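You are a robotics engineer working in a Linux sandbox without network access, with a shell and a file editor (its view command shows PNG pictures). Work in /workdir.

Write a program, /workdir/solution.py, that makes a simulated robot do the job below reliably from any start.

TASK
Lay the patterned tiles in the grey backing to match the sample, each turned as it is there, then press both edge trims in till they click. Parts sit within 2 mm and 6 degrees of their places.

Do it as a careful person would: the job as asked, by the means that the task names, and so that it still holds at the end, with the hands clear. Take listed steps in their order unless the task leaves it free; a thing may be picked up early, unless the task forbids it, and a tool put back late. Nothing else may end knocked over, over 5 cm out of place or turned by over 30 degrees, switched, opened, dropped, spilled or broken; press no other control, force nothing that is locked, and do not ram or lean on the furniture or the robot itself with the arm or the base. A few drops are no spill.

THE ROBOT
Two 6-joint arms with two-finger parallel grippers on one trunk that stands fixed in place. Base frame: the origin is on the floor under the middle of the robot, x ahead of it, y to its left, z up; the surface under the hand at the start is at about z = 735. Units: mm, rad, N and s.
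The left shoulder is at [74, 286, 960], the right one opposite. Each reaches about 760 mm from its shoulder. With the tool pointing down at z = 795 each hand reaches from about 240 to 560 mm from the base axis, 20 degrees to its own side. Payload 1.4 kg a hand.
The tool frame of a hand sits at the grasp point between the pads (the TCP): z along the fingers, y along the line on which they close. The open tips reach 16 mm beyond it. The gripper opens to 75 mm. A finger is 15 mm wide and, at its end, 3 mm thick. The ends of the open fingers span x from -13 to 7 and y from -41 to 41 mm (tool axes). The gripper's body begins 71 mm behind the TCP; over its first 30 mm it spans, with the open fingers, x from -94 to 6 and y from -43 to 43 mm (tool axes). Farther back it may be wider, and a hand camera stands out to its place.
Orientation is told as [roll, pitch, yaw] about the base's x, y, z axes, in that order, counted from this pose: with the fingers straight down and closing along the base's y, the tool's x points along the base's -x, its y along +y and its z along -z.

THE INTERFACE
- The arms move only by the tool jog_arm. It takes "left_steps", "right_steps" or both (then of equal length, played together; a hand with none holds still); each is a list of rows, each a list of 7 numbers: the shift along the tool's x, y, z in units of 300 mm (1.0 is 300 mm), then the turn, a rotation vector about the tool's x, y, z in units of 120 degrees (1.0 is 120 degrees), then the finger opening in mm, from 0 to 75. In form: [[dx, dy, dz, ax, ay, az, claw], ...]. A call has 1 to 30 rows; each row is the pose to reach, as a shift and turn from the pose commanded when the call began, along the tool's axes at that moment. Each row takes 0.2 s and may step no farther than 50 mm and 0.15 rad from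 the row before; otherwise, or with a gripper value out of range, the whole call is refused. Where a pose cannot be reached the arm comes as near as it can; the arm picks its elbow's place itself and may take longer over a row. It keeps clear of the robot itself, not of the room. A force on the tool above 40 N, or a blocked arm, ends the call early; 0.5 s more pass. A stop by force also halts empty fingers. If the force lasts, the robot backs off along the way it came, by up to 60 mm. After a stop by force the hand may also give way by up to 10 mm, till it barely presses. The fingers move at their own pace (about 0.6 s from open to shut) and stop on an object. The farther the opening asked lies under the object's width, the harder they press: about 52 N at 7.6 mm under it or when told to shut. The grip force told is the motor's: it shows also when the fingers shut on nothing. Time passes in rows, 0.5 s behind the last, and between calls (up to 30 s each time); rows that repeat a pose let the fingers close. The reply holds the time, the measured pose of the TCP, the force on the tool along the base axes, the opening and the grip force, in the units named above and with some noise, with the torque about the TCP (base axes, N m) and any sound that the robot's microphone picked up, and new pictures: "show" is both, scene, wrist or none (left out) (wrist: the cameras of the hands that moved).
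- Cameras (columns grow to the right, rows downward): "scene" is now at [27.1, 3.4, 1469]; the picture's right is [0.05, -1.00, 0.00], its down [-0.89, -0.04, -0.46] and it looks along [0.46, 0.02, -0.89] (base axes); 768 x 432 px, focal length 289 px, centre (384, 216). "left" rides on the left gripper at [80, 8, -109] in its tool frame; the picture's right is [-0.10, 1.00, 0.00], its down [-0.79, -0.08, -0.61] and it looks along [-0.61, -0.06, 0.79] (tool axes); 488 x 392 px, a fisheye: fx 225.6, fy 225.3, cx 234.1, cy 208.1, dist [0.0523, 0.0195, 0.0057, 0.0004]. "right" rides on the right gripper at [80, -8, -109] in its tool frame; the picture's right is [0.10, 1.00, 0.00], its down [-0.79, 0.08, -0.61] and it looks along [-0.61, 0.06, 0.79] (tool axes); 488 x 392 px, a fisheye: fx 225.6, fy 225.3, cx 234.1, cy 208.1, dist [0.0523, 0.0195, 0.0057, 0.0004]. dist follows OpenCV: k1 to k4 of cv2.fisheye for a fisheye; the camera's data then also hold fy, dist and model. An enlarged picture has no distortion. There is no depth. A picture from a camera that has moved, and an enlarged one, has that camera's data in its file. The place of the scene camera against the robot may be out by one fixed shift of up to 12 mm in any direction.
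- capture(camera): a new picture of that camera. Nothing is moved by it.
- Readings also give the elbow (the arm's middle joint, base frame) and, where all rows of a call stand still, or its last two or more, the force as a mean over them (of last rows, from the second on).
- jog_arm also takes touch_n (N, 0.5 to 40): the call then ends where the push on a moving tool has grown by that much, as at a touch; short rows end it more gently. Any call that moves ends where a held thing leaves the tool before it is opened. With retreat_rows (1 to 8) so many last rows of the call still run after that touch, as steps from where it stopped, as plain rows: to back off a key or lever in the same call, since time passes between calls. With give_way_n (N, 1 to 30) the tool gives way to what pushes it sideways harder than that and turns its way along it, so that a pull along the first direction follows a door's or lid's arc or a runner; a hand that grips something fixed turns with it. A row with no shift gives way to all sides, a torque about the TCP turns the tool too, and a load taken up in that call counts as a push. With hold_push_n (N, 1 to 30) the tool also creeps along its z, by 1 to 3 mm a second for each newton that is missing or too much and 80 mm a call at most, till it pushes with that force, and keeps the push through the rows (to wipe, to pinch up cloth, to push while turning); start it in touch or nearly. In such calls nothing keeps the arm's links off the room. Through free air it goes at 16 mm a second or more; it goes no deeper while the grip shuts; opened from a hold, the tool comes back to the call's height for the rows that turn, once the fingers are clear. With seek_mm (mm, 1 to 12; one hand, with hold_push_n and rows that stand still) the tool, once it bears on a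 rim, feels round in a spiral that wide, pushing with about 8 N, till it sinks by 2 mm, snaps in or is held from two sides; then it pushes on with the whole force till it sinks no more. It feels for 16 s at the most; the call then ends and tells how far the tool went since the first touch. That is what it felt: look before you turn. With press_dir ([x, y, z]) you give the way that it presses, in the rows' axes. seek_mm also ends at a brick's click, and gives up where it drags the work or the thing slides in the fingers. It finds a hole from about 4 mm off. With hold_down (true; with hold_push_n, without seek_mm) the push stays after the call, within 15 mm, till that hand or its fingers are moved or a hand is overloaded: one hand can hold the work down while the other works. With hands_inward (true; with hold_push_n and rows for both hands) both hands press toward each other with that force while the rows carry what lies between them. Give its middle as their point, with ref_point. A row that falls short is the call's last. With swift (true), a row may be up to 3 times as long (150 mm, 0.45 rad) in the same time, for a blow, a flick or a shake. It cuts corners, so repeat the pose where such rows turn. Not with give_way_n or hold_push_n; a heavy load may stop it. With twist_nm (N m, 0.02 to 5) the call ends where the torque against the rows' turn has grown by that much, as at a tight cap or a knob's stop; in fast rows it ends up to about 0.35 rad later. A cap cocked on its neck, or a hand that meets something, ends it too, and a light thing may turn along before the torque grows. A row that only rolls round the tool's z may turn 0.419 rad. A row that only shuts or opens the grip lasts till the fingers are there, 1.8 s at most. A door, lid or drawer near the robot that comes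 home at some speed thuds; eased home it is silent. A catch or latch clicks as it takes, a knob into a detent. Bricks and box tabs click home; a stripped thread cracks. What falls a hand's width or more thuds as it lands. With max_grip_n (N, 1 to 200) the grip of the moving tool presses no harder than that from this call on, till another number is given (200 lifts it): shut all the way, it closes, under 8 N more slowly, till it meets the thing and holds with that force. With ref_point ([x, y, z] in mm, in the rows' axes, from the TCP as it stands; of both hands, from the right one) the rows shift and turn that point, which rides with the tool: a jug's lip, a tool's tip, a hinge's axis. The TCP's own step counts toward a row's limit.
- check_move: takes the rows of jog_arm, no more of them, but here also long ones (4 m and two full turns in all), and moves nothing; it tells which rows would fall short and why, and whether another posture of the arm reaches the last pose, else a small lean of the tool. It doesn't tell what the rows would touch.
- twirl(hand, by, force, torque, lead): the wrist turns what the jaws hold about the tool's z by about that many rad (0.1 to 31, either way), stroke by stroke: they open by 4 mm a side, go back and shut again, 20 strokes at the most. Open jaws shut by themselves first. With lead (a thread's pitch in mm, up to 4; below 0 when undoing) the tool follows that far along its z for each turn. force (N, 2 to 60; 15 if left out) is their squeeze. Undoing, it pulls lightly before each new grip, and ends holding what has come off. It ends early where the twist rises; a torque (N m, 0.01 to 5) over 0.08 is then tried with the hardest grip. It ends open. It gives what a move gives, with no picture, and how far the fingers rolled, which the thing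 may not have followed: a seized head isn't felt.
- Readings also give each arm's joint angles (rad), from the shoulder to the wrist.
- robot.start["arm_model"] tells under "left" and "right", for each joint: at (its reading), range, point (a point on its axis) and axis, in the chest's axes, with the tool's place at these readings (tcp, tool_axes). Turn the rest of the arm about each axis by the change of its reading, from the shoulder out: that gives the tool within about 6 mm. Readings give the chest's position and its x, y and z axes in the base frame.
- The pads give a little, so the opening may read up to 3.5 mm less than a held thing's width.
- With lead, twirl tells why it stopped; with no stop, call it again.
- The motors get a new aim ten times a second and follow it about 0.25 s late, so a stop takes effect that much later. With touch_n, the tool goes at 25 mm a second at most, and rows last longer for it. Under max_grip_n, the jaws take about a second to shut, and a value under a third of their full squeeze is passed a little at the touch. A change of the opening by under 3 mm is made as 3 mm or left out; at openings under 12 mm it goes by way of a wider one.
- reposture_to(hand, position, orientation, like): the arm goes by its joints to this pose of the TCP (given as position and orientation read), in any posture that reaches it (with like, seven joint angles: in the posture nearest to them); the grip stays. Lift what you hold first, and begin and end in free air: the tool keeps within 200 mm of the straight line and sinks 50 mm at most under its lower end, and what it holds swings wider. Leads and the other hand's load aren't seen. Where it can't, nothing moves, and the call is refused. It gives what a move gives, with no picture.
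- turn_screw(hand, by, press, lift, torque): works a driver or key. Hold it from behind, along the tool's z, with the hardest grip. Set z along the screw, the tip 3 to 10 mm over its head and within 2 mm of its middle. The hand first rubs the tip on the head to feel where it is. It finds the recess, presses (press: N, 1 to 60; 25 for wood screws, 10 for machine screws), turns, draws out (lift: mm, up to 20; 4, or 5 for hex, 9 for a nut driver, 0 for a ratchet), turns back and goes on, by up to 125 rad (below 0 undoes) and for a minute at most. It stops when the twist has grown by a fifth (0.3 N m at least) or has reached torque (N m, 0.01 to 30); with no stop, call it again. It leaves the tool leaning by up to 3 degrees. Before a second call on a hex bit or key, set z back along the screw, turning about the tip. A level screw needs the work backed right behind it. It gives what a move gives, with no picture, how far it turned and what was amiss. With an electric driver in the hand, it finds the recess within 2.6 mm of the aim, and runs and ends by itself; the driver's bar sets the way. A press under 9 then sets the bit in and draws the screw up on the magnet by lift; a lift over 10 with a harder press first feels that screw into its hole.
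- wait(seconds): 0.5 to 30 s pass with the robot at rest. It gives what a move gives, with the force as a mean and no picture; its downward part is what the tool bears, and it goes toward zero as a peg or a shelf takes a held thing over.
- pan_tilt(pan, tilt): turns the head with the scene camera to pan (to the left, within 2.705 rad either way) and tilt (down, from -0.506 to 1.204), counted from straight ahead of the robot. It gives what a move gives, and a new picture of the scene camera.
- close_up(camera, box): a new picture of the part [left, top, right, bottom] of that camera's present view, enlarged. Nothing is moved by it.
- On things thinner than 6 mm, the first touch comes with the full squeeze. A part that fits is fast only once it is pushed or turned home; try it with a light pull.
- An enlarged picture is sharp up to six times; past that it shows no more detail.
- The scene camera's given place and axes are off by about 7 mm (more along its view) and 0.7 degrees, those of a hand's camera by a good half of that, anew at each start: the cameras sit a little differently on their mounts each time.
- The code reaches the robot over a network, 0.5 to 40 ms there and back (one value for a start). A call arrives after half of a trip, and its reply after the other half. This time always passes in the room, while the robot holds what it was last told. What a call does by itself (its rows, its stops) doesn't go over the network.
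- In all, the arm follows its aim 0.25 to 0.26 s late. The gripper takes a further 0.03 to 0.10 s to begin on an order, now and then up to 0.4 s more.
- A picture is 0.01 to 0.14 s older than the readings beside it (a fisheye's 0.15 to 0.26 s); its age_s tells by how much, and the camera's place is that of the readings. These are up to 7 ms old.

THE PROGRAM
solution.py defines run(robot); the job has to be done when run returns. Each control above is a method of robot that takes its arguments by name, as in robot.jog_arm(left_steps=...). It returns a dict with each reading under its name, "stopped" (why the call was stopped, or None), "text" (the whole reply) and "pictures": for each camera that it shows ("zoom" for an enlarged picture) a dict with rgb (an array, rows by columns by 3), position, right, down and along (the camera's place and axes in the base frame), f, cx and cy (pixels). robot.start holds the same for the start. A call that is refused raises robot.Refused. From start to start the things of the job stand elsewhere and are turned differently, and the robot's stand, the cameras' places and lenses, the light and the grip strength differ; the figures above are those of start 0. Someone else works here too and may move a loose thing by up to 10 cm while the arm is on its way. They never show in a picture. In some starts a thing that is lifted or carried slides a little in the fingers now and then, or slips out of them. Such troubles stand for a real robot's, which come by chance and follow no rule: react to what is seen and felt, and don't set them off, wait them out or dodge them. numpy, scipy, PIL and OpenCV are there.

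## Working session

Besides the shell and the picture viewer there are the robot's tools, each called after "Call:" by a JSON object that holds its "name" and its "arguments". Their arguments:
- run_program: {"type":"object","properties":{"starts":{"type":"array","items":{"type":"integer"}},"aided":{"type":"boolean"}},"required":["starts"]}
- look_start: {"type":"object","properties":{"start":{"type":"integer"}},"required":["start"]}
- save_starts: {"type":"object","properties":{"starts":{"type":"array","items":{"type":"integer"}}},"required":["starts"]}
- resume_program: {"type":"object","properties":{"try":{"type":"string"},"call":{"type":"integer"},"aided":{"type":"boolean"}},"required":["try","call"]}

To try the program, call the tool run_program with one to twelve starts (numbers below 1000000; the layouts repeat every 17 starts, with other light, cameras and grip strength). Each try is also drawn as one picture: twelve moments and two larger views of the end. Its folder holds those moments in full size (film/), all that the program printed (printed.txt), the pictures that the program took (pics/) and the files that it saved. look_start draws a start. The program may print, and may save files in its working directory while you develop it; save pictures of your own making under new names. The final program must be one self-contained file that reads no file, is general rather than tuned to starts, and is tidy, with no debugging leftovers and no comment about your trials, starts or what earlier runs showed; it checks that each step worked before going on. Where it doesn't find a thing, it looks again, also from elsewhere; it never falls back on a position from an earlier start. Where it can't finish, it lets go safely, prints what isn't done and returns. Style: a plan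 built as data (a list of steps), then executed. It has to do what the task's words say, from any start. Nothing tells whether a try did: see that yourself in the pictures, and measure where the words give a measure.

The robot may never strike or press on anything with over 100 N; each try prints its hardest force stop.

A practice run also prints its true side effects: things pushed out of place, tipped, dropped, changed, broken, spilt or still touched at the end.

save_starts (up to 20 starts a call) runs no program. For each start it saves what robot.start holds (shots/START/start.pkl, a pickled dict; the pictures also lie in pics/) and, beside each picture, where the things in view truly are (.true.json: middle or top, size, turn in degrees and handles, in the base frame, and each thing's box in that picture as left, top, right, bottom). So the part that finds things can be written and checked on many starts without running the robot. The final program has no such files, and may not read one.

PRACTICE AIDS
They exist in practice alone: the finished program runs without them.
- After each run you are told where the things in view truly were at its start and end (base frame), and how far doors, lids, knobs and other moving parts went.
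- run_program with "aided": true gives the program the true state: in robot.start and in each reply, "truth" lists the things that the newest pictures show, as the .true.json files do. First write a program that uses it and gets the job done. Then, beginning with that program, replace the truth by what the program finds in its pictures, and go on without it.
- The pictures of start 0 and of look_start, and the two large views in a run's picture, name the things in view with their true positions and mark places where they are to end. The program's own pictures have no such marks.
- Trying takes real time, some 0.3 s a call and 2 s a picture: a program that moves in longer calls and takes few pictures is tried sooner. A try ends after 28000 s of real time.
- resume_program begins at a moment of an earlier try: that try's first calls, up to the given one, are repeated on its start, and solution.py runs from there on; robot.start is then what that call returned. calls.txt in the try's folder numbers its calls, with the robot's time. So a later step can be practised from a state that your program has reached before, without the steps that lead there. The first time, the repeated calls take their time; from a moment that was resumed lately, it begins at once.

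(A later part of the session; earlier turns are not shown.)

Call:
{"name": "run_program", "arguments": {"starts": [114,115,116,117,118,1000,2001,3002,4003,5004,6005,7006]}}

```text
start 114: the program ran to its end; ended at 618 s after 470 calls; force stops 0; side effects: none; picture: runs/029_start114/film.png
truly, at the start (base frame, mm): yellow patterned tile middle [385.0, -100.0, 759.0], turned 87.0 degrees; blue patterned tile middle [295.0, 350.0, 759.0], turned -93.0 degrees; green patterned tile middle [340.0, 440.0, 759.0], turned 177.0 degrees; blue patterned tile middle [340.0, -190.0, 759.0], turned -177.0 degrees; yellow patterned tile middle [385.0, 350.0, 759.0], turned -90.0 degrees; blue patterned tile middle [295.0, -100.0, 759.0], turned 3.0 degrees; yellow patterned tile middle [430.0, -190.0, 759.0], turned -93.0 degrees; green patterned tile middle [475.0, -100.0, 759.0], turned -180.0 degrees; yellow patterned tile middle [475.0, 350.0, 759.0], turned 93.0 degrees; blue patterned tile middle [430.0, 440.0, 759.0], turned 90.0 degrees; aluminium edge trim middle [495.0, 125.0, 757.0], turned -90.0 degrees; aluminium edge trim middle [540.0, 125.0, 757.0], turned -90.0 degrees; grey tile backing middle [365.0, 125.0, 758.0], turned -90.0 degrees; tiling kit board middle [465.0, 125.0, 745.0], turned -90.0 degrees; finished border sample middle [660.0, 125.0, 830.0], turned -90.0 degrees; orange work t-shirt middle [360.0, -504.0, 776.0], its own corners (two of the hem, then the upper outer ends) [[224.0, -460.0, 737.0], [360.0, -486.0, 736.0], [274.0, -581.0, 738.0], [290.0, -425.0, 736.0]], the middle of its top edge [499.0, -513.0, 744.0], 13% lying open
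truly, at the end (base frame, mm): yellow patterned tile middle [338.0, 71.0, 769.0], turned 90.0 degrees; blue patterned tile middle [338.0, 233.0, 769.0], turned 89.0 degrees; green patterned tile middle [392.0, 125.0, 769.0], turned -90.0 degrees; blue patterned tile middle [338.0, 17.0, 769.0], turned 180.0 degrees; yellow patterned tile middle [392.0, 233.0, 769.0], turned 0.0 degrees; blue patterned tile middle [392.0, 179.0, 769.0], turned -90.0 degrees; yellow patterned tile middle [392.0, 17.0, 769.0], turned -90.0 degrees; green patterned tile middle [339.0, 125.0, 769.0], turned 90.0 degrees; yellow patterned tile middle [339.0, 179.0, 769.0], turned 180.0 degrees; blue patterned tile middle [392.0, 71.0, 769.0], turned 0.0 degrees; aluminium edge trim middle [301.0, 125.0, 769.0], turned -90.0 degrees; aluminium edge trim middle [429.0, 125.0, 769.0], turned -90.0 degrees; orange work t-shirt middle [360.0, -504.0, 776.0], its own corners (two of the hem, then the upper outer ends) [[224.0, -460.0, 737.0], [360.0, -486.0, 736.0], [274.0, -581.0, 738.0], [290.0, -425.0, 736.0]], the middle of its top edge [499.0, -513.0, 744.0], 13% lying open; grey tile backing middle [365.0, 125.0, 758.0], turned -90.0 degrees; tiling kit board middle [465.0, 125.0, 745.0], turned -90.0 degrees
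The tiles are laid and both trims have clicked home.

start 115: the program ran to its end; ended at 642 s after 519 calls; force stops 0; side effects: none; picture: runs/029_start115/film.png
truly, at the start (base frame, mm): yellow patterned tile middle [335.0, -100.0, 759.0], turned 87.0 degrees; blue patterned tile middle [245.0, 350.0, 759.0], turned -93.0 degrees; green patterned tile middle [290.0, 440.0, 759.0], turned 177.0 degrees; blue patterned tile middle [290.0, -190.0, 759.0], turned -177.0 degrees; yellow patterned tile middle [335.0, 350.0, 759.0], turned -90.0 degrees; blue patterned tile middle [245.0, -100.0, 759.0], turned 3.0 degrees; yellow patterned tile middle [380.0, -190.0, 759.0], turned -93.0 degrees; green patterned tile middle [425.0, -100.0, 759.0], turned -180.0 degrees; yellow patterned tile middle [425.0, 350.0, 759.0], turned 93.0 degrees; blue patterned tile middle [380.0, 440.0, 759.0], turned 90.0 degrees; aluminium edge trim middle [445.0, 125.0, 757.0], turned -90.0 degrees; aluminium edge trim middle [490.0, 125.0, 757.0], turned -90.0 degrees; grey tile backing middle [315.0, 125.0, 758.0], turned -90.0 degrees; tiling kit board middle [415.0, 125.0, 745.0], turned -90.0 degrees; finished border sample middle [610.0, 125.0, 830.0], turned -90.0 degrees; orange work t-shirt middle [310.0, -504.0, 776.0], its own corners (two of the hem, then the upper outer ends) [[174.0, -460.0, 737.0], [310.0, -486.0, 736.0], [224.0, -581.0, 738.0], [240.0, -425.0, 736.0]], the middle of its top edge [449.0, -513.0, 744.0], 13% lying open
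truly, at the end (base frame, mm): yellow patterned tile middle [342.0, 233.0, 769.0], turned 0.0 degrees; blue patterned tile middle [342.0, 179.0, 769.0], turned -90.0 degrees; green patterned tile middle [342.0, 125.0, 769.0], turned -90.0 degrees; blue patterned tile middle [288.0, 17.0, 769.0], turned 180.0 degrees; yellow patterned tile middle [289.0, 179.0, 769.0], turned 180.0 degrees; blue patterned tile middle [289.0, 234.0, 769.0], turned 90.0 degrees; yellow patterned tile middle [342.0, 17.0, 769.0], turned -90.0 degrees; green patterned tile middle [288.0, 125.0, 769.0], turned 90.0 degrees; yellow patterned tile middle [288.0, 71.0, 769.0], turned 90.0 degrees; blue patterned tile middle [342.0, 71.0, 769.0], turned 0.0 degrees; aluminium edge trim middle [251.0, 125.0, 769.0], turned -90.0 degrees; aluminium edge trim middle [379.0, 125.0, 769.0], turned -90.0 degrees; orange work t-shirt middle [310.0, -504.0, 776.0], its own corners (two of the hem, then the upper outer ends) [[174.0, -460.0, 737.0], [310.0, -486.0, 736.0], [224.0, -581.0, 738.0], [240.0, -425.0, 736.0]], the middle of its top edge [449.0, -513.0, 744.0], 13% lying open; grey tile backing middle [315.0, 125.0, 758.0], turned -90.0 degrees; tiling kit board middle [415.0, 125.0, 745.0], turned -90.0 degrees
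lay the tile in row 1, column 2: the right arm stopped in row 11 (right hand): the held thing left the tool; the commanded pose is now the measured one
lay the tile in row 2, column 4: the left arm stopped in row 14 (left hand): the held thing left the tool; the commanded pose is now the measured one
lay the tile in row 2, column 4: the left arm stopped in row 7 (left hand): the held thing left the tool; the commanded pose is now the measured one
The tiles are laid and both trims have clicked home.

start 116: the program ran to its end; ended at 623 s after 507 calls; force stops 0; side effects: none; picture: runs/029_start116/film.png
truly, at the start (base frame, mm): yellow patterned tile middle [335.0, -100.0, 759.0], turned 87.0 degrees; blue patterned tile middle [245.0, 350.0, 759.0], turned -93.0 degrees; green patterned tile middle [290.0, 440.0, 759.0], turned 177.0 degrees; blue patterned tile middle [290.0, -190.0, 759.0], turned -177.0 degrees; yellow patterned tile middle [335.0, 350.0, 759.0], turned -90.0 degrees; blue patterned tile middle [245.0, -100.0, 759.0], turned 3.0 degrees; yellow patterned tile middle [380.0, -190.0, 759.0], turned -93.0 degrees; green patterned tile middle [425.0, -100.0, 759.0], turned -180.0 degrees; yellow patterned tile middle [425.0, 350.0, 759.0], turned 93.0 degrees; blue patterned tile middle [380.0, 440.0, 759.0], turned 90.0 degrees; aluminium edge trim middle [445.0, 125.0, 757.0], turned -90.0 degrees; aluminium edge trim middle [490.0, 125.0, 757.0], turned -90.0 degrees; grey tile backing middle [315.0, 125.0, 758.0], turned -90.0 degrees; tiling kit board middle [415.0, 125.0, 745.0], turned -90.0 degrees; finished border sample middle [610.0, 125.0, 830.0], turned -90.0 degrees; orange work t-shirt middle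 [310.0, -504.0, 776.0], its own corners (two of the hem, then the upper outer ends) [[174.0, -460.0, 737.0], [310.0, -486.0, 736.0], [224.0, -581.0, 738.0], [240.0, -425.0, 736.0]], the middle of its top edge [449.0, -513.0, 744.0], 13% lying open
truly, at the end (base frame, mm): yellow patterned tile middle [288.0, 71.0, 769.0], turned 90.0 degrees; blue patterned tile middle [342.0, 180.0, 769.0], turned -90.0 degrees; green patterned tile middle [288.0, 125.0, 769.0], turned 90.0 degrees; blue patterned tile middle [288.0, 17.0, 769.0], turned 180.0 degrees; yellow patterned tile middle [289.0, 179.0, 769.0], turned 180.0 degrees; blue patterned tile middle [288.0, 233.0, 769.0], turned 90.0 degrees; yellow patterned tile middle [342.0, 17.0, 769.0], turned -90.0 degrees; green patterned tile middle [342.0, 125.0, 769.0], turned -90.0 degrees; yellow patterned tile middle [342.0, 233.0, 769.0], turned 0.0 degrees; blue patterned tile middle [342.0, 71.0, 769.0], turned 0.0 degrees; aluminium edge trim middle [251.0, 125.0, 769.0], turned -90.0 degrees; aluminium edge trim middle [379.0, 125.0, 769.0], turned -90.0 degrees; orange work t-shirt middle [310.0, -504.0, 776.0], its own corners (two of the hem, then the upper outer ends) [[174.0, -460.0, 737.0], [310.0, -486.0, 736.0], [224.0, -581.0, 738.0], [240.0, -425.0, 736.0]], the middle of its top edge [449.0, -513.0, 744.0], 13% lying open; grey tile backing middle [315.0, 125.0, 758.0], turned -90.0 degrees; tiling kit board middle [415.0, 125.0, 745.0], turned -90.0 degrees
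lay the tile in row 1, column 3: the right arm stopped in row 8 (right hand): the held thing left the tool; the commanded pose is now the measured one
lay the tile in row 2, column 4: the fingers do not get round the blue tile
lay the tile in row 2, column 4: the blue tile is not where it was
The tiles are laid and both trims have clicked home.

start 117: the program ran to its end; ended at 655 s after 496 calls; force stops 0; side effects: none; picture: runs/029_start117/film.png
truly, at the start (base frame, mm): yellow patterned tile middle [335.0, -100.0, 759.0], turned 87.0 degrees; blue patterned tile middle [245.0, 350.0, 759.0], turned -93.0 degrees; green patterned tile middle [290.0, 440.0, 759.0], turned 177.0 degrees; blue patterned tile middle [290.0, -190.0, 759.0], turned -177.0 degrees; yellow patterned tile middle [335.0, 350.0, 759.0], turned -90.0 degrees; blue patterned tile middle [245.0, -100.0, 759.0], turned 3.0 degrees; yellow patterned tile middle [380.0, -190.0, 759.0], turned -93.0 degrees; green patterned tile middle [425.0, -100.0, 759.0], turned -180.0 degrees; yellow patterned tile middle [425.0, 350.0, 759.0], turned 93.0 degrees; blue patterned tile middle [380.0, 440.0, 759.0], turned 90.0 degrees; aluminium edge trim middle [445.0, 125.0, 757.0], turned -90.0 degrees; aluminium edge trim middle [490.0, 125.0, 757.0], turned -90.0 degrees; grey tile backing middle [315.0, 125.0, 758.0], turned -90.0 degrees; tiling kit board middle [415.0, 125.0, 745.0], turned -90.0 degrees; finished border sample middle [610.0, 125.0, 830.0], turned -90.0 degrees; orange work t-shirt middle [310.0, -504.0, 776.0], its own corners (two of the hem, then the upper outer ends) [[174.0, -460.0, 737.0], [310.0, -486.0, 736.0], [224.0, -581.0, 738.0],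 [240.0, -425.0, 736.0]], the middle of its top edge [449.0, -513.0, 744.0], 13% lying open
truly, at the end (base frame, mm): yellow patterned tile middle [288.0, 71.0, 769.0], turned 90.0 degrees; blue patterned tile middle [288.0, 17.0, 769.0], turned -180.0 degrees; green patterned tile middle [342.0, 125.0, 769.0], turned -90.0 degrees; blue patterned tile middle [342.0, 71.0, 769.0], turned 0.0 degrees; yellow patterned tile middle [289.0, 179.0, 769.0], turned 180.0 degrees; blue patterned tile middle [288.0, 233.0, 769.0], turned 90.0 degrees; yellow patterned tile middle [342.0, 17.0, 769.0], turned -90.0 degrees; green patterned tile middle [288.0, 125.0, 769.0], turned 90.0 degrees; yellow patterned tile middle [342.0, 233.0, 769.0], turned 0.0 degrees; blue patterned tile middle [342.0, 179.0, 769.0], turned -90.0 degrees; aluminium edge trim middle [251.0, 125.0, 769.0], turned -90.0 degrees; aluminium edge trim middle [379.0, 125.0, 769.0], turned -90.0 degrees; orange work t-shirt middle [310.0, -504.0, 776.0], its own corners (two of the hem, then the upper outer ends) [[174.0, -460.0, 737.0], [310.0, -486.0, 736.0], [224.0, -581.0, 738.0], [240.0, -425.0, 736.0]], the middle of its top edge [449.0, -513.0, 744.0], 13% lying open; grey tile backing middle [315.0, 125.0, 758.0], turned -90.0 degrees; tiling kit board middle [415.0, 125.0, 745.0], turned -90.0 degrees
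lay the tile in row 2, column 3: the left arm stopped in row 9 (left hand): the held thing left the tool; the commanded pose is now the measured one
lay the tile in row 1, column 4: the left arm stopped in row 16 (left hand): the held thing left the tool; the commanded pose is now the measured one
The tiles are laid and both trims have clicked home.

start 118: the program ran to its end; ended at 574 s after 444 calls; force stops 0; side effects: none; picture: runs/029_start118/film.png
truly, at the start (base frame, mm): yellow patterned tile middle [335.0, -100.0, 759.0], turned 87.0 degrees; blue patterned tile middle [245.0, 350.0, 759.0], turned -93.0 degrees; green patterned tile middle [290.0, 440.0, 759.0], turned 177.0 degrees; blue patterned tile middle [290.0, -190.0, 759.0], turned -177.0 degrees; yellow patterned tile middle [335.0, 350.0, 759.0], turned -90.0 degrees; blue patterned tile middle [245.0, -100.0, 759.0], turned 3.0 degrees; yellow patterned tile middle [380.0, -190.0, 759.0], turned -93.0 degrees; green patterned tile middle [425.0, -100.0, 759.0], turned -180.0 degrees; yellow patterned tile middle [425.0, 350.0, 759.0], turned 93.0 degrees; blue patterned tile middle [380.0, 440.0, 759.0], turned 90.0 degrees; aluminium edge trim middle [445.0, 125.0, 757.0], turned -90.0 degrees; aluminium edge trim middle [490.0, 125.0, 757.0], turned -90.0 degrees; grey tile backing middle [315.0, 125.0, 758.0], turned -90.0 degrees; tiling kit board middle [415.0, 125.0, 745.0], turned -90.0 degrees; finished border sample middle [610.0, 125.0, 830.0], turned -90.0 degrees; orange work t-shirt middle [310.0, -504.0, 776.0], its own corners (two of the hem, then the upper outer ends) [[174.0, -460.0, 737.0], [310.0, -486.0, 736.0], [224.0, -581.0, 738.0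], [240.0, -425.0, 736.0]], the middle of its top edge [449.0, -513.0, 744.0], 13% lying open
truly, at the end (base frame, mm): yellow patterned tile middle [288.0, 71.0, 769.0], turned 90.0 degrees; blue patterned tile middle [288.0, 233.0, 769.0], turned 90.0 degrees; green patterned tile middle [342.0, 125.0, 769.0], turned -90.0 degrees; blue patterned tile middle [288.0, 17.0, 769.0], turned 180.0 degrees; yellow patterned tile middle [289.0, 179.0, 769.0], turned 180.0 degrees; blue patterned tile middle [342.0, 179.0, 769.0], turned -90.0 degrees; yellow patterned tile middle [342.0, 17.0, 769.0], turned -90.0 degrees; green patterned tile middle [288.0, 125.0, 769.0], turned 90.0 degrees; yellow patterned tile middle [342.0, 233.0, 769.0], turned 0.0 degrees; blue patterned tile middle [342.0, 71.0, 769.0], turned 0.0 degrees; aluminium edge trim middle [251.0, 125.0, 769.0], turned -90.0 degrees; aluminium edge trim middle [379.0, 125.0, 769.0], turned -90.0 degrees; orange work t-shirt middle [310.0, -504.0, 776.0], its own corners (two of the hem, then the upper outer ends) [[174.0, -460.0, 737.0], [310.0, -486.0, 736.0], [224.0, -581.0, 738.0], [240.0, -425.0, 736.0]], the middle of its top edge [449.0, -513.0, 744.0], 13% lying open; grey tile backing middle [315.0, 125.0, 758.0], turned -90.0 degrees; tiling kit board middle [415.0, 125.0, 745.0], turned -90.0 degrees
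The tiles are laid and both trims have clicked home.

start 1000: the program ran to its end; ended at 970 s after 704 calls; force stops 0; side effects: none; picture: runs/029_start1000/film.png
truly, at the start (base frame, mm): yellow patterned tile middle [335.0, -100.0, 759.0], turned 87.0 degrees; blue patterned tile middle [245.0, 350.0, 759.0], turned -93.0 degrees; green patterned tile middle [290.0, 440.0, 759.0], turned 177.0 degrees; blue patterned tile middle [290.0, -190.0, 759.0], turned -177.0 degrees; yellow patterned tile middle [335.0, 350.0, 759.0], turned -90.0 degrees; blue patterned tile middle [245.0, -100.0, 759.0], turned 3.0 degrees; yellow patterned tile middle [380.0, -190.0, 759.0], turned -93.0 degrees; green patterned tile middle [425.0, -100.0, 759.0], turned -180.0 degrees; yellow patterned tile middle [425.0, 350.0, 759.0], turned 93.0 degrees; blue patterned tile middle [380.0, 440.0, 759.0], turned 90.0 degrees; aluminium edge trim middle [445.0, 125.0, 757.0], turned -90.0 degrees; aluminium edge trim middle [490.0, 125.0, 757.0], turned -90.0 degrees; grey tile backing middle [315.0, 125.0, 758.0], turned -90.0 degrees; tiling kit board middle [415.0, 125.0, 745.0], turned -90.0 degrees; finished border sample middle [610.0, 125.0, 830.0], turned -90.0 degrees
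truly, at the end (base frame, mm): yellow patterned tile middle [260.0, 75.0, 769.0], turned 83.0 degrees; blue patterned tile middle [280.0, 236.0, 769.0], turned 82.0 degrees; green patterned tile middle [321.0, 122.0, 769.0], turned -97.0 degrees; blue patterned tile middle [254.0, 21.0, 769.0], turned 173.0 degrees; yellow patterned tile middle [334.0, 229.0, 769.0], turned -7.0 degrees; blue patterned tile middle [314.0, 69.0, 769.0], turned -7.0 degrees; yellow patterned tile middle [307.0, 15.0, 769.0], turned -97.0 degrees; green patterned tile middle [267.0, 128.0, 769.0], turned 83.0 degrees; yellow patterned tile middle [273.0, 182.0, 769.0], turned 173.0 degrees; blue patterned tile middle [326.0, 175.0, 769.0], turned -97.0 degrees; aluminium edge trim middle [230.0, 133.0, 769.0], turned -97.0 degrees; aluminium edge trim middle [357.0, 117.0, 769.0], turned -97.0 degrees; orange work t-shirt middle [310.0, -504.0, 776.0], its own corners (two of the hem, then the upper outer ends) [[174.0, -460.0, 737.0], [310.0, -486.0, 736.0], [224.0, -581.0, 738.0], [240.0, -425.0, 736.0]], the middle of its top edge [449.0, -513.0, 744.0], 13% lying open; grey tile backing middle [293.0, 125.0, 758.0], turned -97.0 degrees; tiling kit board middle [415.0, 125.0, 745.0], turned -90.0 degrees
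lay the tile in row 1, column 3: the right arm stopped in row 9 (right hand): the held thing left the tool; the commanded pose is now the measured one
press the near trim into its slot: the left arm stopped in row 11 (left hand): the held thing left the tool; the commanded pose is now the measured one
press the near trim into its slot: the backing is not to be seen from here
press the near trim into its slot: the backing is not to be seen from here
press the near trim into its slot: the backing is not to be seen from here
press the near trim into its slot: the backing is not to be seen from here
press the near trim into its slot: the trim is not standing
The tiles are laid and both trims have clicked home.

start 2001: the program ran to its end; ended at 648 s after 506 calls; force stops 0; side effects: none; picture: runs/029_start2001/film.png
truly, at the start (base frame, mm): yellow patterned tile middle [385.0, -100.0, 759.0], turned 87.0 degrees; blue patterned tile middle [295.0, 350.0, 759.0], turned -93.0 degrees; green patterned tile middle [340.0, 440.0, 759.0], turned 177.0 degrees; blue patterned tile middle [340.0, -190.0, 759.0], turned -177.0 degrees; yellow patterned tile middle [385.0, 350.0, 759.0], turned -90.0 degrees; blue patterned tile middle [295.0, -100.0, 759.0], turned 3.0 degrees; yellow patterned tile middle [430.0, -190.0, 759.0], turned -93.0 degrees; green patterned tile middle [475.0, -100.0, 759.0], turned -180.0 degrees; yellow patterned tile middle [475.0, 350.0, 759.0], turned 93.0 degrees; blue patterned tile middle [430.0, 440.0, 759.0], turned 90.0 degrees; aluminium edge trim middle [495.0, 125.0, 757.0], turned -90.0 degrees; aluminium edge trim middle [540.0, 125.0, 757.0], turned -90.0 degrees; grey tile backing middle [365.0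, 125.0, 758.0], turned -90.0 degrees; tiling kit board middle [465.0, 125.0, 745.0], turned -90.0 degrees; finished border sample middle [660.0, 125.0, 830.0], turned -90.0 degrees
truly, at the end (base frame, mm): yellow patterned tile middle [338.0, 71.0, 769.0], turned 90.0 degrees; blue patterned tile middle [392.0, 179.0, 769.0], turned -90.0 degrees; green patterned tile middle [392.0, 125.0, 769.0], turned -90.0 degrees; blue patterned tile middle [338.0, 17.0, 769.0], turned 180.0 degrees; yellow patterned tile middle [339.0, 179.0, 769.0], turned 180.0 degrees; blue patterned tile middle [392.0, 70.0, 769.0], turned 0.0 degrees; yellow patterned tile middle [392.0, 16.0, 769.0], turned -90.0 degrees; green patterned tile middle [338.0, 125.0, 769.0], turned 90.0 degrees; yellow patterned tile middle [392.0, 233.0, 769.0], turned 0.0 degrees; blue patterned tile middle [338.0, 233.0, 769.0], turned 90.0 degrees; aluminium edge trim middle [301.0, 125.0, 769.0], turned -90.0 degrees; aluminium edge trim middle [429.0, 125.0, 769.0], turned -90.0 degrees; orange work t-shirt middle [360.0, -504.0, 776.0], its own corners (two of the hem, then the upper outer ends) [[224.0, -460.0, 737.0], [360.0, -486.0, 736.0], [274.0, -581.0, 738.0], [290.0, -425.0, 736.0]], the middle of its top edge [499.0, -513.0, 744.0], 13% lying open; grey tile backing middle [365.0, 125.0, 758.0], turned -90.0 degrees; tiling kit board middle [465.0, 125.0, 745.0], turned -90.0 degrees
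The tiles are laid and both trims have clicked home.

start 3002: the program ran to its end; ended at 419 s after 325 calls; force stops 0; side effects: none; picture: runs/029_start3002/film.png
truly, at the start (base frame, mm): yellow patterned tile middle [335.0, -100.0, 759.0], turned 87.0 degrees; blue patterned tile middle [245.0, 350.0, 759.0], turned -93.0 degrees; green patterned tile middle [290.0, 440.0, 759.0], turned 177.0 degrees; blue patterned tile middle [290.0, -190.0, 759.0], turned -177.0 degrees; yellow patterned tile middle [335.0, 350.0, 759.0], turned -90.0 degrees; blue patterned tile middle [245.0, -100.0, 759.0], turned 3.0 degrees; yellow patterned tile middle [380.0, -190.0, 759.0], turned -93.0 degrees; green patterned tile middle [425.0, -100.0, 759.0], turned -180.0 degrees; yellow patterned tile middle [425.0, 350.0, 759.0], turned 93.0 degrees; blue patterned tile middle [380.0, 440.0, 759.0], turned 90.0 degrees; aluminium edge trim middle [445.0, 125.0, 757.0], turned -90.0 degrees; aluminium edge trim middle [490.0, 125.0, 757.0], turned -90.0 degrees; grey tile backing middle [315.0, 125.0, 758.0], turned -90.0 degrees; tiling kit board middle [415.0, 125.0, 745.0], turned -90.0 degrees; finished border sample middle [610.0, 125.0, 830.0], turned -90.0 degrees
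truly, at the end (base frame, mm): yellow patterned tile middle [312.0, -44.0, 762.0], turned 89.0 degrees; blue patterned tile middle [245.0, 350.0, 759.0], turned -93.0 degrees; green patterned tile middle [342.0, 125.0, 769.0], turned -90.0 degrees; blue patterned tile middle [288.0, 17.0, 769.0], turned -180.0 degrees; yellow patterned tile middle [288.0, 71.0, 769.0], turned 90.0 degrees; blue patterned tile middle [342.0, 71.0, 769.0], turned 0.0 degrees; yellow patterned tile middle [342.0, 17.0, 769.0], turned -90.0 degrees; green patterned tile middle [288.0, 125.0, 769.0], turned 90.0 degrees; yellow patterned tile middle [425.0, 350.0, 759.0], turned 93.0 degrees; blue patterned tile middle [380.0, 440.0, 759.0], turned 90.0 degrees; aluminium edge trim middle [445.0, 125.0, 757.0], turned -90.0 degrees; aluminium edge trim middle [490.0, 125.0, 757.0], turned -90.0 degrees; orange work t-shirt middle [310.0, -504.0, 776.0], its own corners (two of the hem, then the upper outer ends) [[174.0, -460.0, 737.0], [310.0, -486.0, 736.0], [224.0, -581.0, 738.0], [240.0, -425.0, 736.0]], the middle of its top edge [449.0, -513.0, 744.0], 13% lying open; grey tile backing middle [315.0, 125.0, 758.0], turned -90.0 degrees; tiling kit board middle [415.0, 125.0, 745.0], turned -90.0 degrees
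lay the tile in row 1, column 2: the right arm stopped in row 7 (right hand): the held thing left the tool; the commanded pose is now the measured one
lay the tile in row 1, column 4: the robot is in the way of its right arm
lay the tile in row 1, column 4: the robot is in the way of its right arm
lay the tile in row 1, column 4: the robot is in the way of its right arm
lay the tile in row 1, column 4: the robot is in the way of its right arm
lay the tile in row 1, column 4: the robot is in the way of its right arm
lay the tile in row 1, column 4: the robot is in the way of its right arm
lay the tile in row 1, column 4: the robot is in the way of its right arm
lay the tile in row 1, column 4: the robot is in the way of its right arm
Not done: lay the tile in row 1, column 4; lay the tile in row 2, column 4; lay the tile in row 1, column 5; lay the tile in row 2, column 5; check the tiles; press the near trim into its slot; make the near trim click; press the far trim into its slot; make the far trim click; check the finished panel

start 4003: the program ran to its end; ended at 648 s after 505 calls; force stops 0; side effects: none; picture: runs/029_start4003/film.png
truly, at the start (base frame, mm): yellow patterned tile middle [385.0, -200.0, 759.0], turned 87.0 degrees; blue patterned tile middle [295.0, 250.0, 759.0], turned -93.0 degrees; green patterned tile middle [340.0, 340.0, 759.0], turned 177.0 degrees; blue patterned tile middle [340.0, -290.0, 759.0], turned -177.0 degrees; yellow patterned tile middle [385.0, 250.0, 759.0], turned -90.0 degrees; blue patterned tile middle [295.0, -200.0, 759.0], turned 3.0 degrees; yellow patterned tile middle [430.0, -290.0, 759.0], turned -93.0 degrees; green patterned tile middle [475.0, -200.0, 759.0], turned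 -180.0 degrees; yellow patterned tile middle [475.0, 250.0, 759.0], turned 93.0 degrees; blue patterned tile middle [430.0, 340.0, 759.0], turned 90.0 degrees; aluminium edge trim middle [495.0, 25.0, 757.0], turned -90.0 degrees; aluminium edge trim middle [540.0, 25.0, 757.0], turned -90.0 degrees; grey tile backing middle [365.0, 25.0, 758.0], turned -90.0 degrees; tiling kit board middle [465.0, 25.0, 745.0], turned -90.0 degrees; finished border sample middle [660.0, 25.0, 830.0], turned -90.0 degrees; orange work t-shirt middle [360.0, -604.0, 776.0], its own corners (two of the hem, then the upper outer ends) [[224.0, -560.0, 737.0], [360.0, -586.0, 736.0], [274.0, -681.0, 738.0], [290.0, -525.0, 736.0]], the middle of its top edge [499.0, -613.0, 744.0], 13% lying open
truly, at the end (base frame, mm): yellow patterned tile middle [338.0, -29.0, 769.0], turned 90.0 degrees; blue patterned tile middle [392.0, 78.0, 769.0], turned -90.0 degrees; green patterned tile middle [392.0, 25.0, 769.0], turned -90.0 degrees; blue patterned tile middle [392.0, -30.0, 769.0], turned 0.0 degrees; yellow patterned tile middle [338.0, 79.0, 769.0], turned 180.0 degrees; blue patterned tile middle [338.0, -84.0, 769.0], turned 180.0 degrees; yellow patterned tile middle [392.0, -83.0, 769.0], turned -90.0 degrees; green patterned tile middle [338.0, 25.0, 769.0], turned 90.0 degrees; yellow patterned tile middle [392.0, 132.0, 769.0], turned 0.0 degrees; blue patterned tile middle [338.0, 133.0, 769.0], turned 90.0 degrees; aluminium edge trim middle [301.0, 25.0, 769.0], turned -90.0 degrees; aluminium edge trim middle [429.0, 25.0, 769.0], turned -90.0 degrees; orange work t-shirt middle [360.0, -604.0, 776.0], its own corners (two of the hem, then the upper outer ends) [[224.0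, -560.0, 737.0], [360.0, -586.0, 736.0], [274.0, -681.0, 738.0], [290.0, -525.0, 736.0]], the middle of its top edge [499.0, -613.0, 744.0], 13% lying open
lay the tile in row 2, column 1: the right arm stopped in row 9 (right hand): the held thing left the tool; the commanded pose is now the measured one
lay the tile in row 1, column 2: the right arm stopped in row 3 (right hand): the held thing left the tool; the commanded pose is now the measured one
lay the tile in row 2, column 3: the left arm stopped in row 8 (left hand): the held thing left the tool; the commanded pose is now the measured one
press the far trim into its slot: the left arm does not reach that far
The tiles are laid and both trims have clicked home.

start 5004: the program ran to its end; ended at 739 s after 575 calls; force stops 0; side effects: none; picture: runs/029_start5004/film.png
truly, at the start (base frame, mm): yellow patterned tile middle [485.0, -100.0, 759.0], turned 87.0 degrees; blue patterned tile middle [395.0, 350.0, 759.0], turned -93.0 degrees; green patterned tile middle [440.0, 440.0, 759.0], turned 177.0 degrees; blue patterned tile middle [440.0, -190.0, 759.0], turned -177.0 degrees; yellow patterned tile middle [485.0, 350.0, 759.0], turned -90.0 degrees; blue patterned tile middle [395.0, -100.0, 759.0], turned 3.0 degrees; yellow patterned tile middle [530.0, -190.0, 759.0], turned -93.0 degrees; green patterned tile middle [575.0, -100.0, 759.0], turned -180.0 degrees; yellow patterned tile middle [575.0, 350.0, 759.0], turned 93.0 degrees; blue patterned tile middle [530.0, 440.0, 759.0], turned 90.0 degrees; aluminium edge trim middle [595.0, 125.0, 757.0], turned -90.0 degrees; aluminium edge trim middle [640.0, 125.0, 757.0], turned -90.0 degrees; grey tile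 backing middle [465.0, 125.0, 758.0], turned -90.0 degrees; tiling kit board middle [565.0, 125.0, 745.0], turned -90.0 degrees; orange work t-shirt middle [460.0, -504.0, 776.0], its own corners (two of the hem, then the upper outer ends) [[324.0, -460.0, 737.0], [460.0, -486.0, 736.0], [374.0, -581.0, 738.0], [390.0, -425.0, 736.0]], the middle of its top edge [599.0, -513.0, 744.0], 13% lying open
truly, at the end (base frame, mm): yellow patterned tile middle [439.0, 71.0, 769.0], turned 90.0 degrees; blue patterned tile middle [438.0, 233.0, 769.0], turned 90.0 degrees; green patterned tile middle [493.0, 125.0, 769.0], turned -90.0 degrees; blue patterned tile middle [438.0, 16.0, 769.0], turned -180.0 degrees; yellow patterned tile middle [439.0, 179.0, 769.0], turned -180.0 degrees; blue patterned tile middle [492.0, 71.0, 769.0], turned 0.0 degrees; yellow patterned tile middle [492.0, 17.0, 769.0], turned -90.0 degrees; green patterned tile middle [438.0, 125.0, 769.0], turned 90.0 degrees; yellow patterned tile middle [492.0, 233.0, 769.0], turned 0.0 degrees; blue patterned tile middle [492.0, 179.0, 769.0], turned -90.0 degrees; aluminium edge trim middle [401.0, 125.0, 769.0], turned -90.0 degrees; aluminium edge trim middle [529.0, 125.0, 769.0], turned -90.0 degrees; orange work t-shirt middle [460.0, -504.0, 776.0], its own corners (two of the hem, then the upper outer ends) [[324.0, -460.0, 737.0], [460.0, -486.0, 736.0], [374.0, -581.0, 738.0], [390.0, -425.0, 736.0]], the middle of its top edge [599.0, -513.0, 744.0], 13% lying open; grey tile backing middle [465.0, 125.0, 758.0], turned -90.0 degrees
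lay the tile in row 1, column 3: the fingers do not get round the green tile
press the far trim into its slot: the trim is not where it was
The tiles are laid and both trims have clicked home.

start 6005: the program ran to its end; ended at 637 s after 527 calls; force stops 0; side effects: none; picture: runs/029_start6005/film.png
truly, at the start (base frame, mm): yellow patterned tile middle [435.0, -200.0, 759.0], turned 87.0 degrees; blue patterned tile middle [345.0, 250.0, 759.0], turned -93.0 degrees; green patterned tile middle [390.0, 340.0, 759.0], turned 177.0 degrees; blue patterned tile middle [390.0, -290.0, 759.0], turned -177.0 degrees; yellow patterned tile middle [435.0, 250.0, 759.0], turned -90.0 degrees; blue patterned tile middle [345.0, -200.0, 759.0], turned 3.0 degrees; yellow patterned tile middle [480.0, -290.0, 759.0], turned -93.0 degrees; green patterned tile middle [525.0, -200.0, 759.0], turned -180.0 degrees; yellow patterned tile middle [525.0, 250.0, 759.0], turned 93.0 degrees; blue patterned tile middle [480.0, 340.0, 759.0], turned 90.0 degrees; aluminium edge trim middle [545.0, 25.0, 757.0], turned -90.0 degrees; aluminium edge trim middle [608.0, -144.0, 757.0], turned -92.0 degrees; grey tile backing middle [415.0, 25.0, 758.0], turned -90.0 degrees; orange work t-shirt middle [410.0, -604.0, 776.0], its own corners (two of the hem, then the upper outer ends) [[274.0, -560.0, 737.0], [410.0, -586.0, 736.0], [324.0, -681.0, 738.0], [340.0, -525.0, 736.0]], the middle of its top edge [549.0, -613.0, 744.0], 13% lying open; tiling kit board middle [515.0, 25.0, 745.0], turned -90.0 degrees
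truly, at the end (base frame, mm): yellow patterned tile middle [388.0, -30.0, 769.0], turned 90.0 degrees; blue patterned tile middle [442.0, 78.0, 769.0], turned -90.0 degrees; green patterned tile middle [442.0, 25.0, 769.0], turned -90.0 degrees; blue patterned tile middle [388.0, -83.0, 769.0], turned -180.0 degrees; yellow patterned tile middle [442.0, 133.0, 769.0], turned 0.0 degrees; blue patterned tile middle [442.0, -29.0, 769.0], turned 0.0 degrees; yellow patterned tile middle [442.0, -83.0, 769.0], turned -90.0 degrees; green patterned tile middle [388.0, 25.0, 769.0], turned 90.0 degrees; yellow patterned tile middle [389.0, 78.0, 769.0], turned 180.0 degrees; blue patterned tile middle [388.0, 133.0, 769.0], turned 90.0 degrees; aluminium edge trim middle [351.0, 25.0, 769.0], turned -90.0 degrees; aluminium edge trim middle [479.0, 25.0, 769.0], turned -90.0 degrees; orange work t-shirt middle [410.0, -604.0, 776.0], its own corners (two of the hem, then the upper outer ends) [[274.0, -560.0, 737.0], [410.0, -586.0, 736.0], [324.0, -681.0, 738.0], [340.0, -525.0, 736.0]], the middle of its top edge [549.0, -613.0, 744.0], 13% lying open
press the far trim into its slot: the trim is not where it was
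The tiles are laid and both trims have clicked home.

start 7006: the program ran to its end; ended at 637 s after 514 calls; force stops 0; side effects: none; picture: runs/029_start7006/film.png
truly, at the start (base frame, mm): yellow patterned tile middle [435.0, -100.0, 759.0], turned 87.0 degrees; blue patterned tile middle [345.0, 350.0, 759.0], turned -93.0 degrees; green patterned tile middle [390.0, 440.0, 759.0], turned 177.0 degrees; blue patterned tile middle [390.0, -190.0, 759.0], turned -177.0 degrees; yellow patterned tile middle [435.0, 350.0, 759.0], turned -90.0 degrees; blue patterned tile middle [345.0, -100.0, 759.0], turned 3.0 degrees; yellow patterned tile middle [480.0, -190.0, 759.0], turned -93.0 degrees; green patterned tile middle [525.0, -100.0, 759.0], turned -180.0 degrees; yellow patterned tile middle [525.0, 350.0, 759.0], turned 93.0 degrees; blue patterned tile middle [480.0, 440.0, 759.0], turned 90.0 degrees; aluminium edge trim middle [252.0, -24.0, 757.0], turned -91.0 degrees; aluminium edge trim middle [548.0, 76.0, 757.0], turned -94.0 degrees; orange work t-shirt middle [410.0, -504.0, 776.0], its own corners (two of the hem, then the upper outer ends) [[274.0, -460.0, 737.0], [410.0, -486.0, 736.0], [324.0, -581.0, 738.0], [340.0, -425.0, 736.0]], the middle of its top edge [549.0, -513.0, 744.0], 13% lying open; grey tile backing middle [415.0, 125.0, 758.0], turned -90.0 degrees; tiling kit board middle [515.0, 125.0, 745.0], turned -90.0 degrees
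truly, at the end (base frame, mm): yellow patterned tile middle [388.0, 71.0, 769.0], turned 90.0 degrees; blue patterned tile middle [442.0, 179.0, 769.0], turned -90.0 degrees; green patterned tile middle [442.0, 125.0, 769.0], turned -90.0 degrees; blue patterned tile middle [388.0, 17.0, 769.0], turned -180.0 degrees; yellow patterned tile middle [388.0, 179.0, 769.0], turned 180.0 degrees; blue patterned tile middle [442.0, 71.0, 769.0], turned 0.0 degrees; yellow patterned tile middle [442.0, 17.0, 769.0], turned -90.0 degrees; green patterned tile middle [389.0, 125.0, 769.0], turned 90.0 degrees; yellow patterned tile middle [442.0, 233.0, 769.0], turned 0.0 degrees; blue patterned tile middle [388.0, 233.0, 769.0], turned 91.0 degrees; aluminium edge trim middle [351.0, 125.0, 769.0], turned -90.0 degrees; aluminium edge trim middle [479.0, 125.0, 769.0], turned -90.0 degrees; orange work t-shirt middle [410.0, -504.0, 776.0], its own corners (two of the hem, then the upper outer ends) [[274.0, -460.0, 737.0], [410.0, -486.0, 736.0], [324.0, -581.0, 738.0], [340.0, -425.0, 736.0]], the middle of its top edge [549.0, -513.0, 744.0], 13% lying open; grey tile backing middle [415.0, 125.0, 758.0], turned -90.0 degrees
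lay the tile in row 1, column 5: the left arm stopped in row 6 (left hand): the held thing left the tool; the commanded pose is now the measured one
lay the tile in row 1, column 5: the fingers do not get round the blue tile
The tiles are laid and both trims have clicked home.
```

```bash
cd /workdir; ls runs | tail -15; ls runs/029_start3002 runs/029_start3002/film | head -40; cat runs/029_start3002/printed.txt | tail -30; tail -30 runs/029_start3002/calls.txt | cut -c1-200
```

```text
028_start87
028_start88
028_start94
029_start1000
029_start114
029_start115
029_start116
029_start117
029_start118
029_start2001
029_start3002
029_start4003
029_start5004
029_start6005
029_start7006
runs/029_start3002:
calls.txt
film
film.png
pics
printed.txt
solution.py

runs/029_start3002/film:
00_0s.png
01_27s.png
02_43s.png
03_71s.png
04_94s.png
05_118s.png
06_140s.png
07_180s.png
08_226s.png
09_285s.png
10_341s.png
11_419s.png
lay the tile in row 1, column 2: the right arm stopped in row 7 (right hand): the held thing left the tool; the commanded pose is now the measured one
lay the tile in row 1, column 4: the robot is in the way of its right arm
lay the tile in row 1, column 4: the robot is in the way of its right arm
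lay the tile in row 1, column 4: the robot is in the way of its right arm
lay the tile in row 1, column 4: the robot is in the way of its right arm
lay the tile in row 1, column 4: the robot is in the way of its right arm
lay the tile in row 1, column 4: the robot is in the way of its right arm
lay the tile in row 1, column 4: the robot is in the way of its right arm
lay the tile in row 1, column 4: the robot is in the way of its right arm
Not done: lay the tile in row 1, column 4; lay the tile in row 2, column 4; lay the tile in row 1, column 5; lay the tile in row 2, column 5; check the tiles; press the near trim into its slot; make the near trim click; press the far trim into its slot; make the far trim click; check the finished panel
296 381.1 s close_up
297 381.1 s capture
298 382.3 s jog_arm
299 383.2 s jog_arm
300 385.2 s jog_arm
301 386.5 s jog_arm
302 386.5 s close_up
303 386.5 s capture
304 387.7 s jog_arm
305 388.6 s jog_arm
306 390.5 s jog_arm
307 391.9 s jog_arm
308 391.9 s close_up
309 391.9 s capture
310 392.9 s jog_arm
311 393.8 s jog_arm
312 395.7 s jog_arm
313 397.0 s jog_arm
314 397.0 s close_up
315 397.1 s capture
316 398.4 s jog_arm
317 399.4 s jog_arm
318 401.5 s jog_arm
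319 406.6 s jog_arm
320 406.6 s capture
321 408.6 s jog_arm
322 409.7 s jog_arm
323 411.0 s jog_arm
324 413.3 s jog_arm
325 418.9 s jog_arm
```

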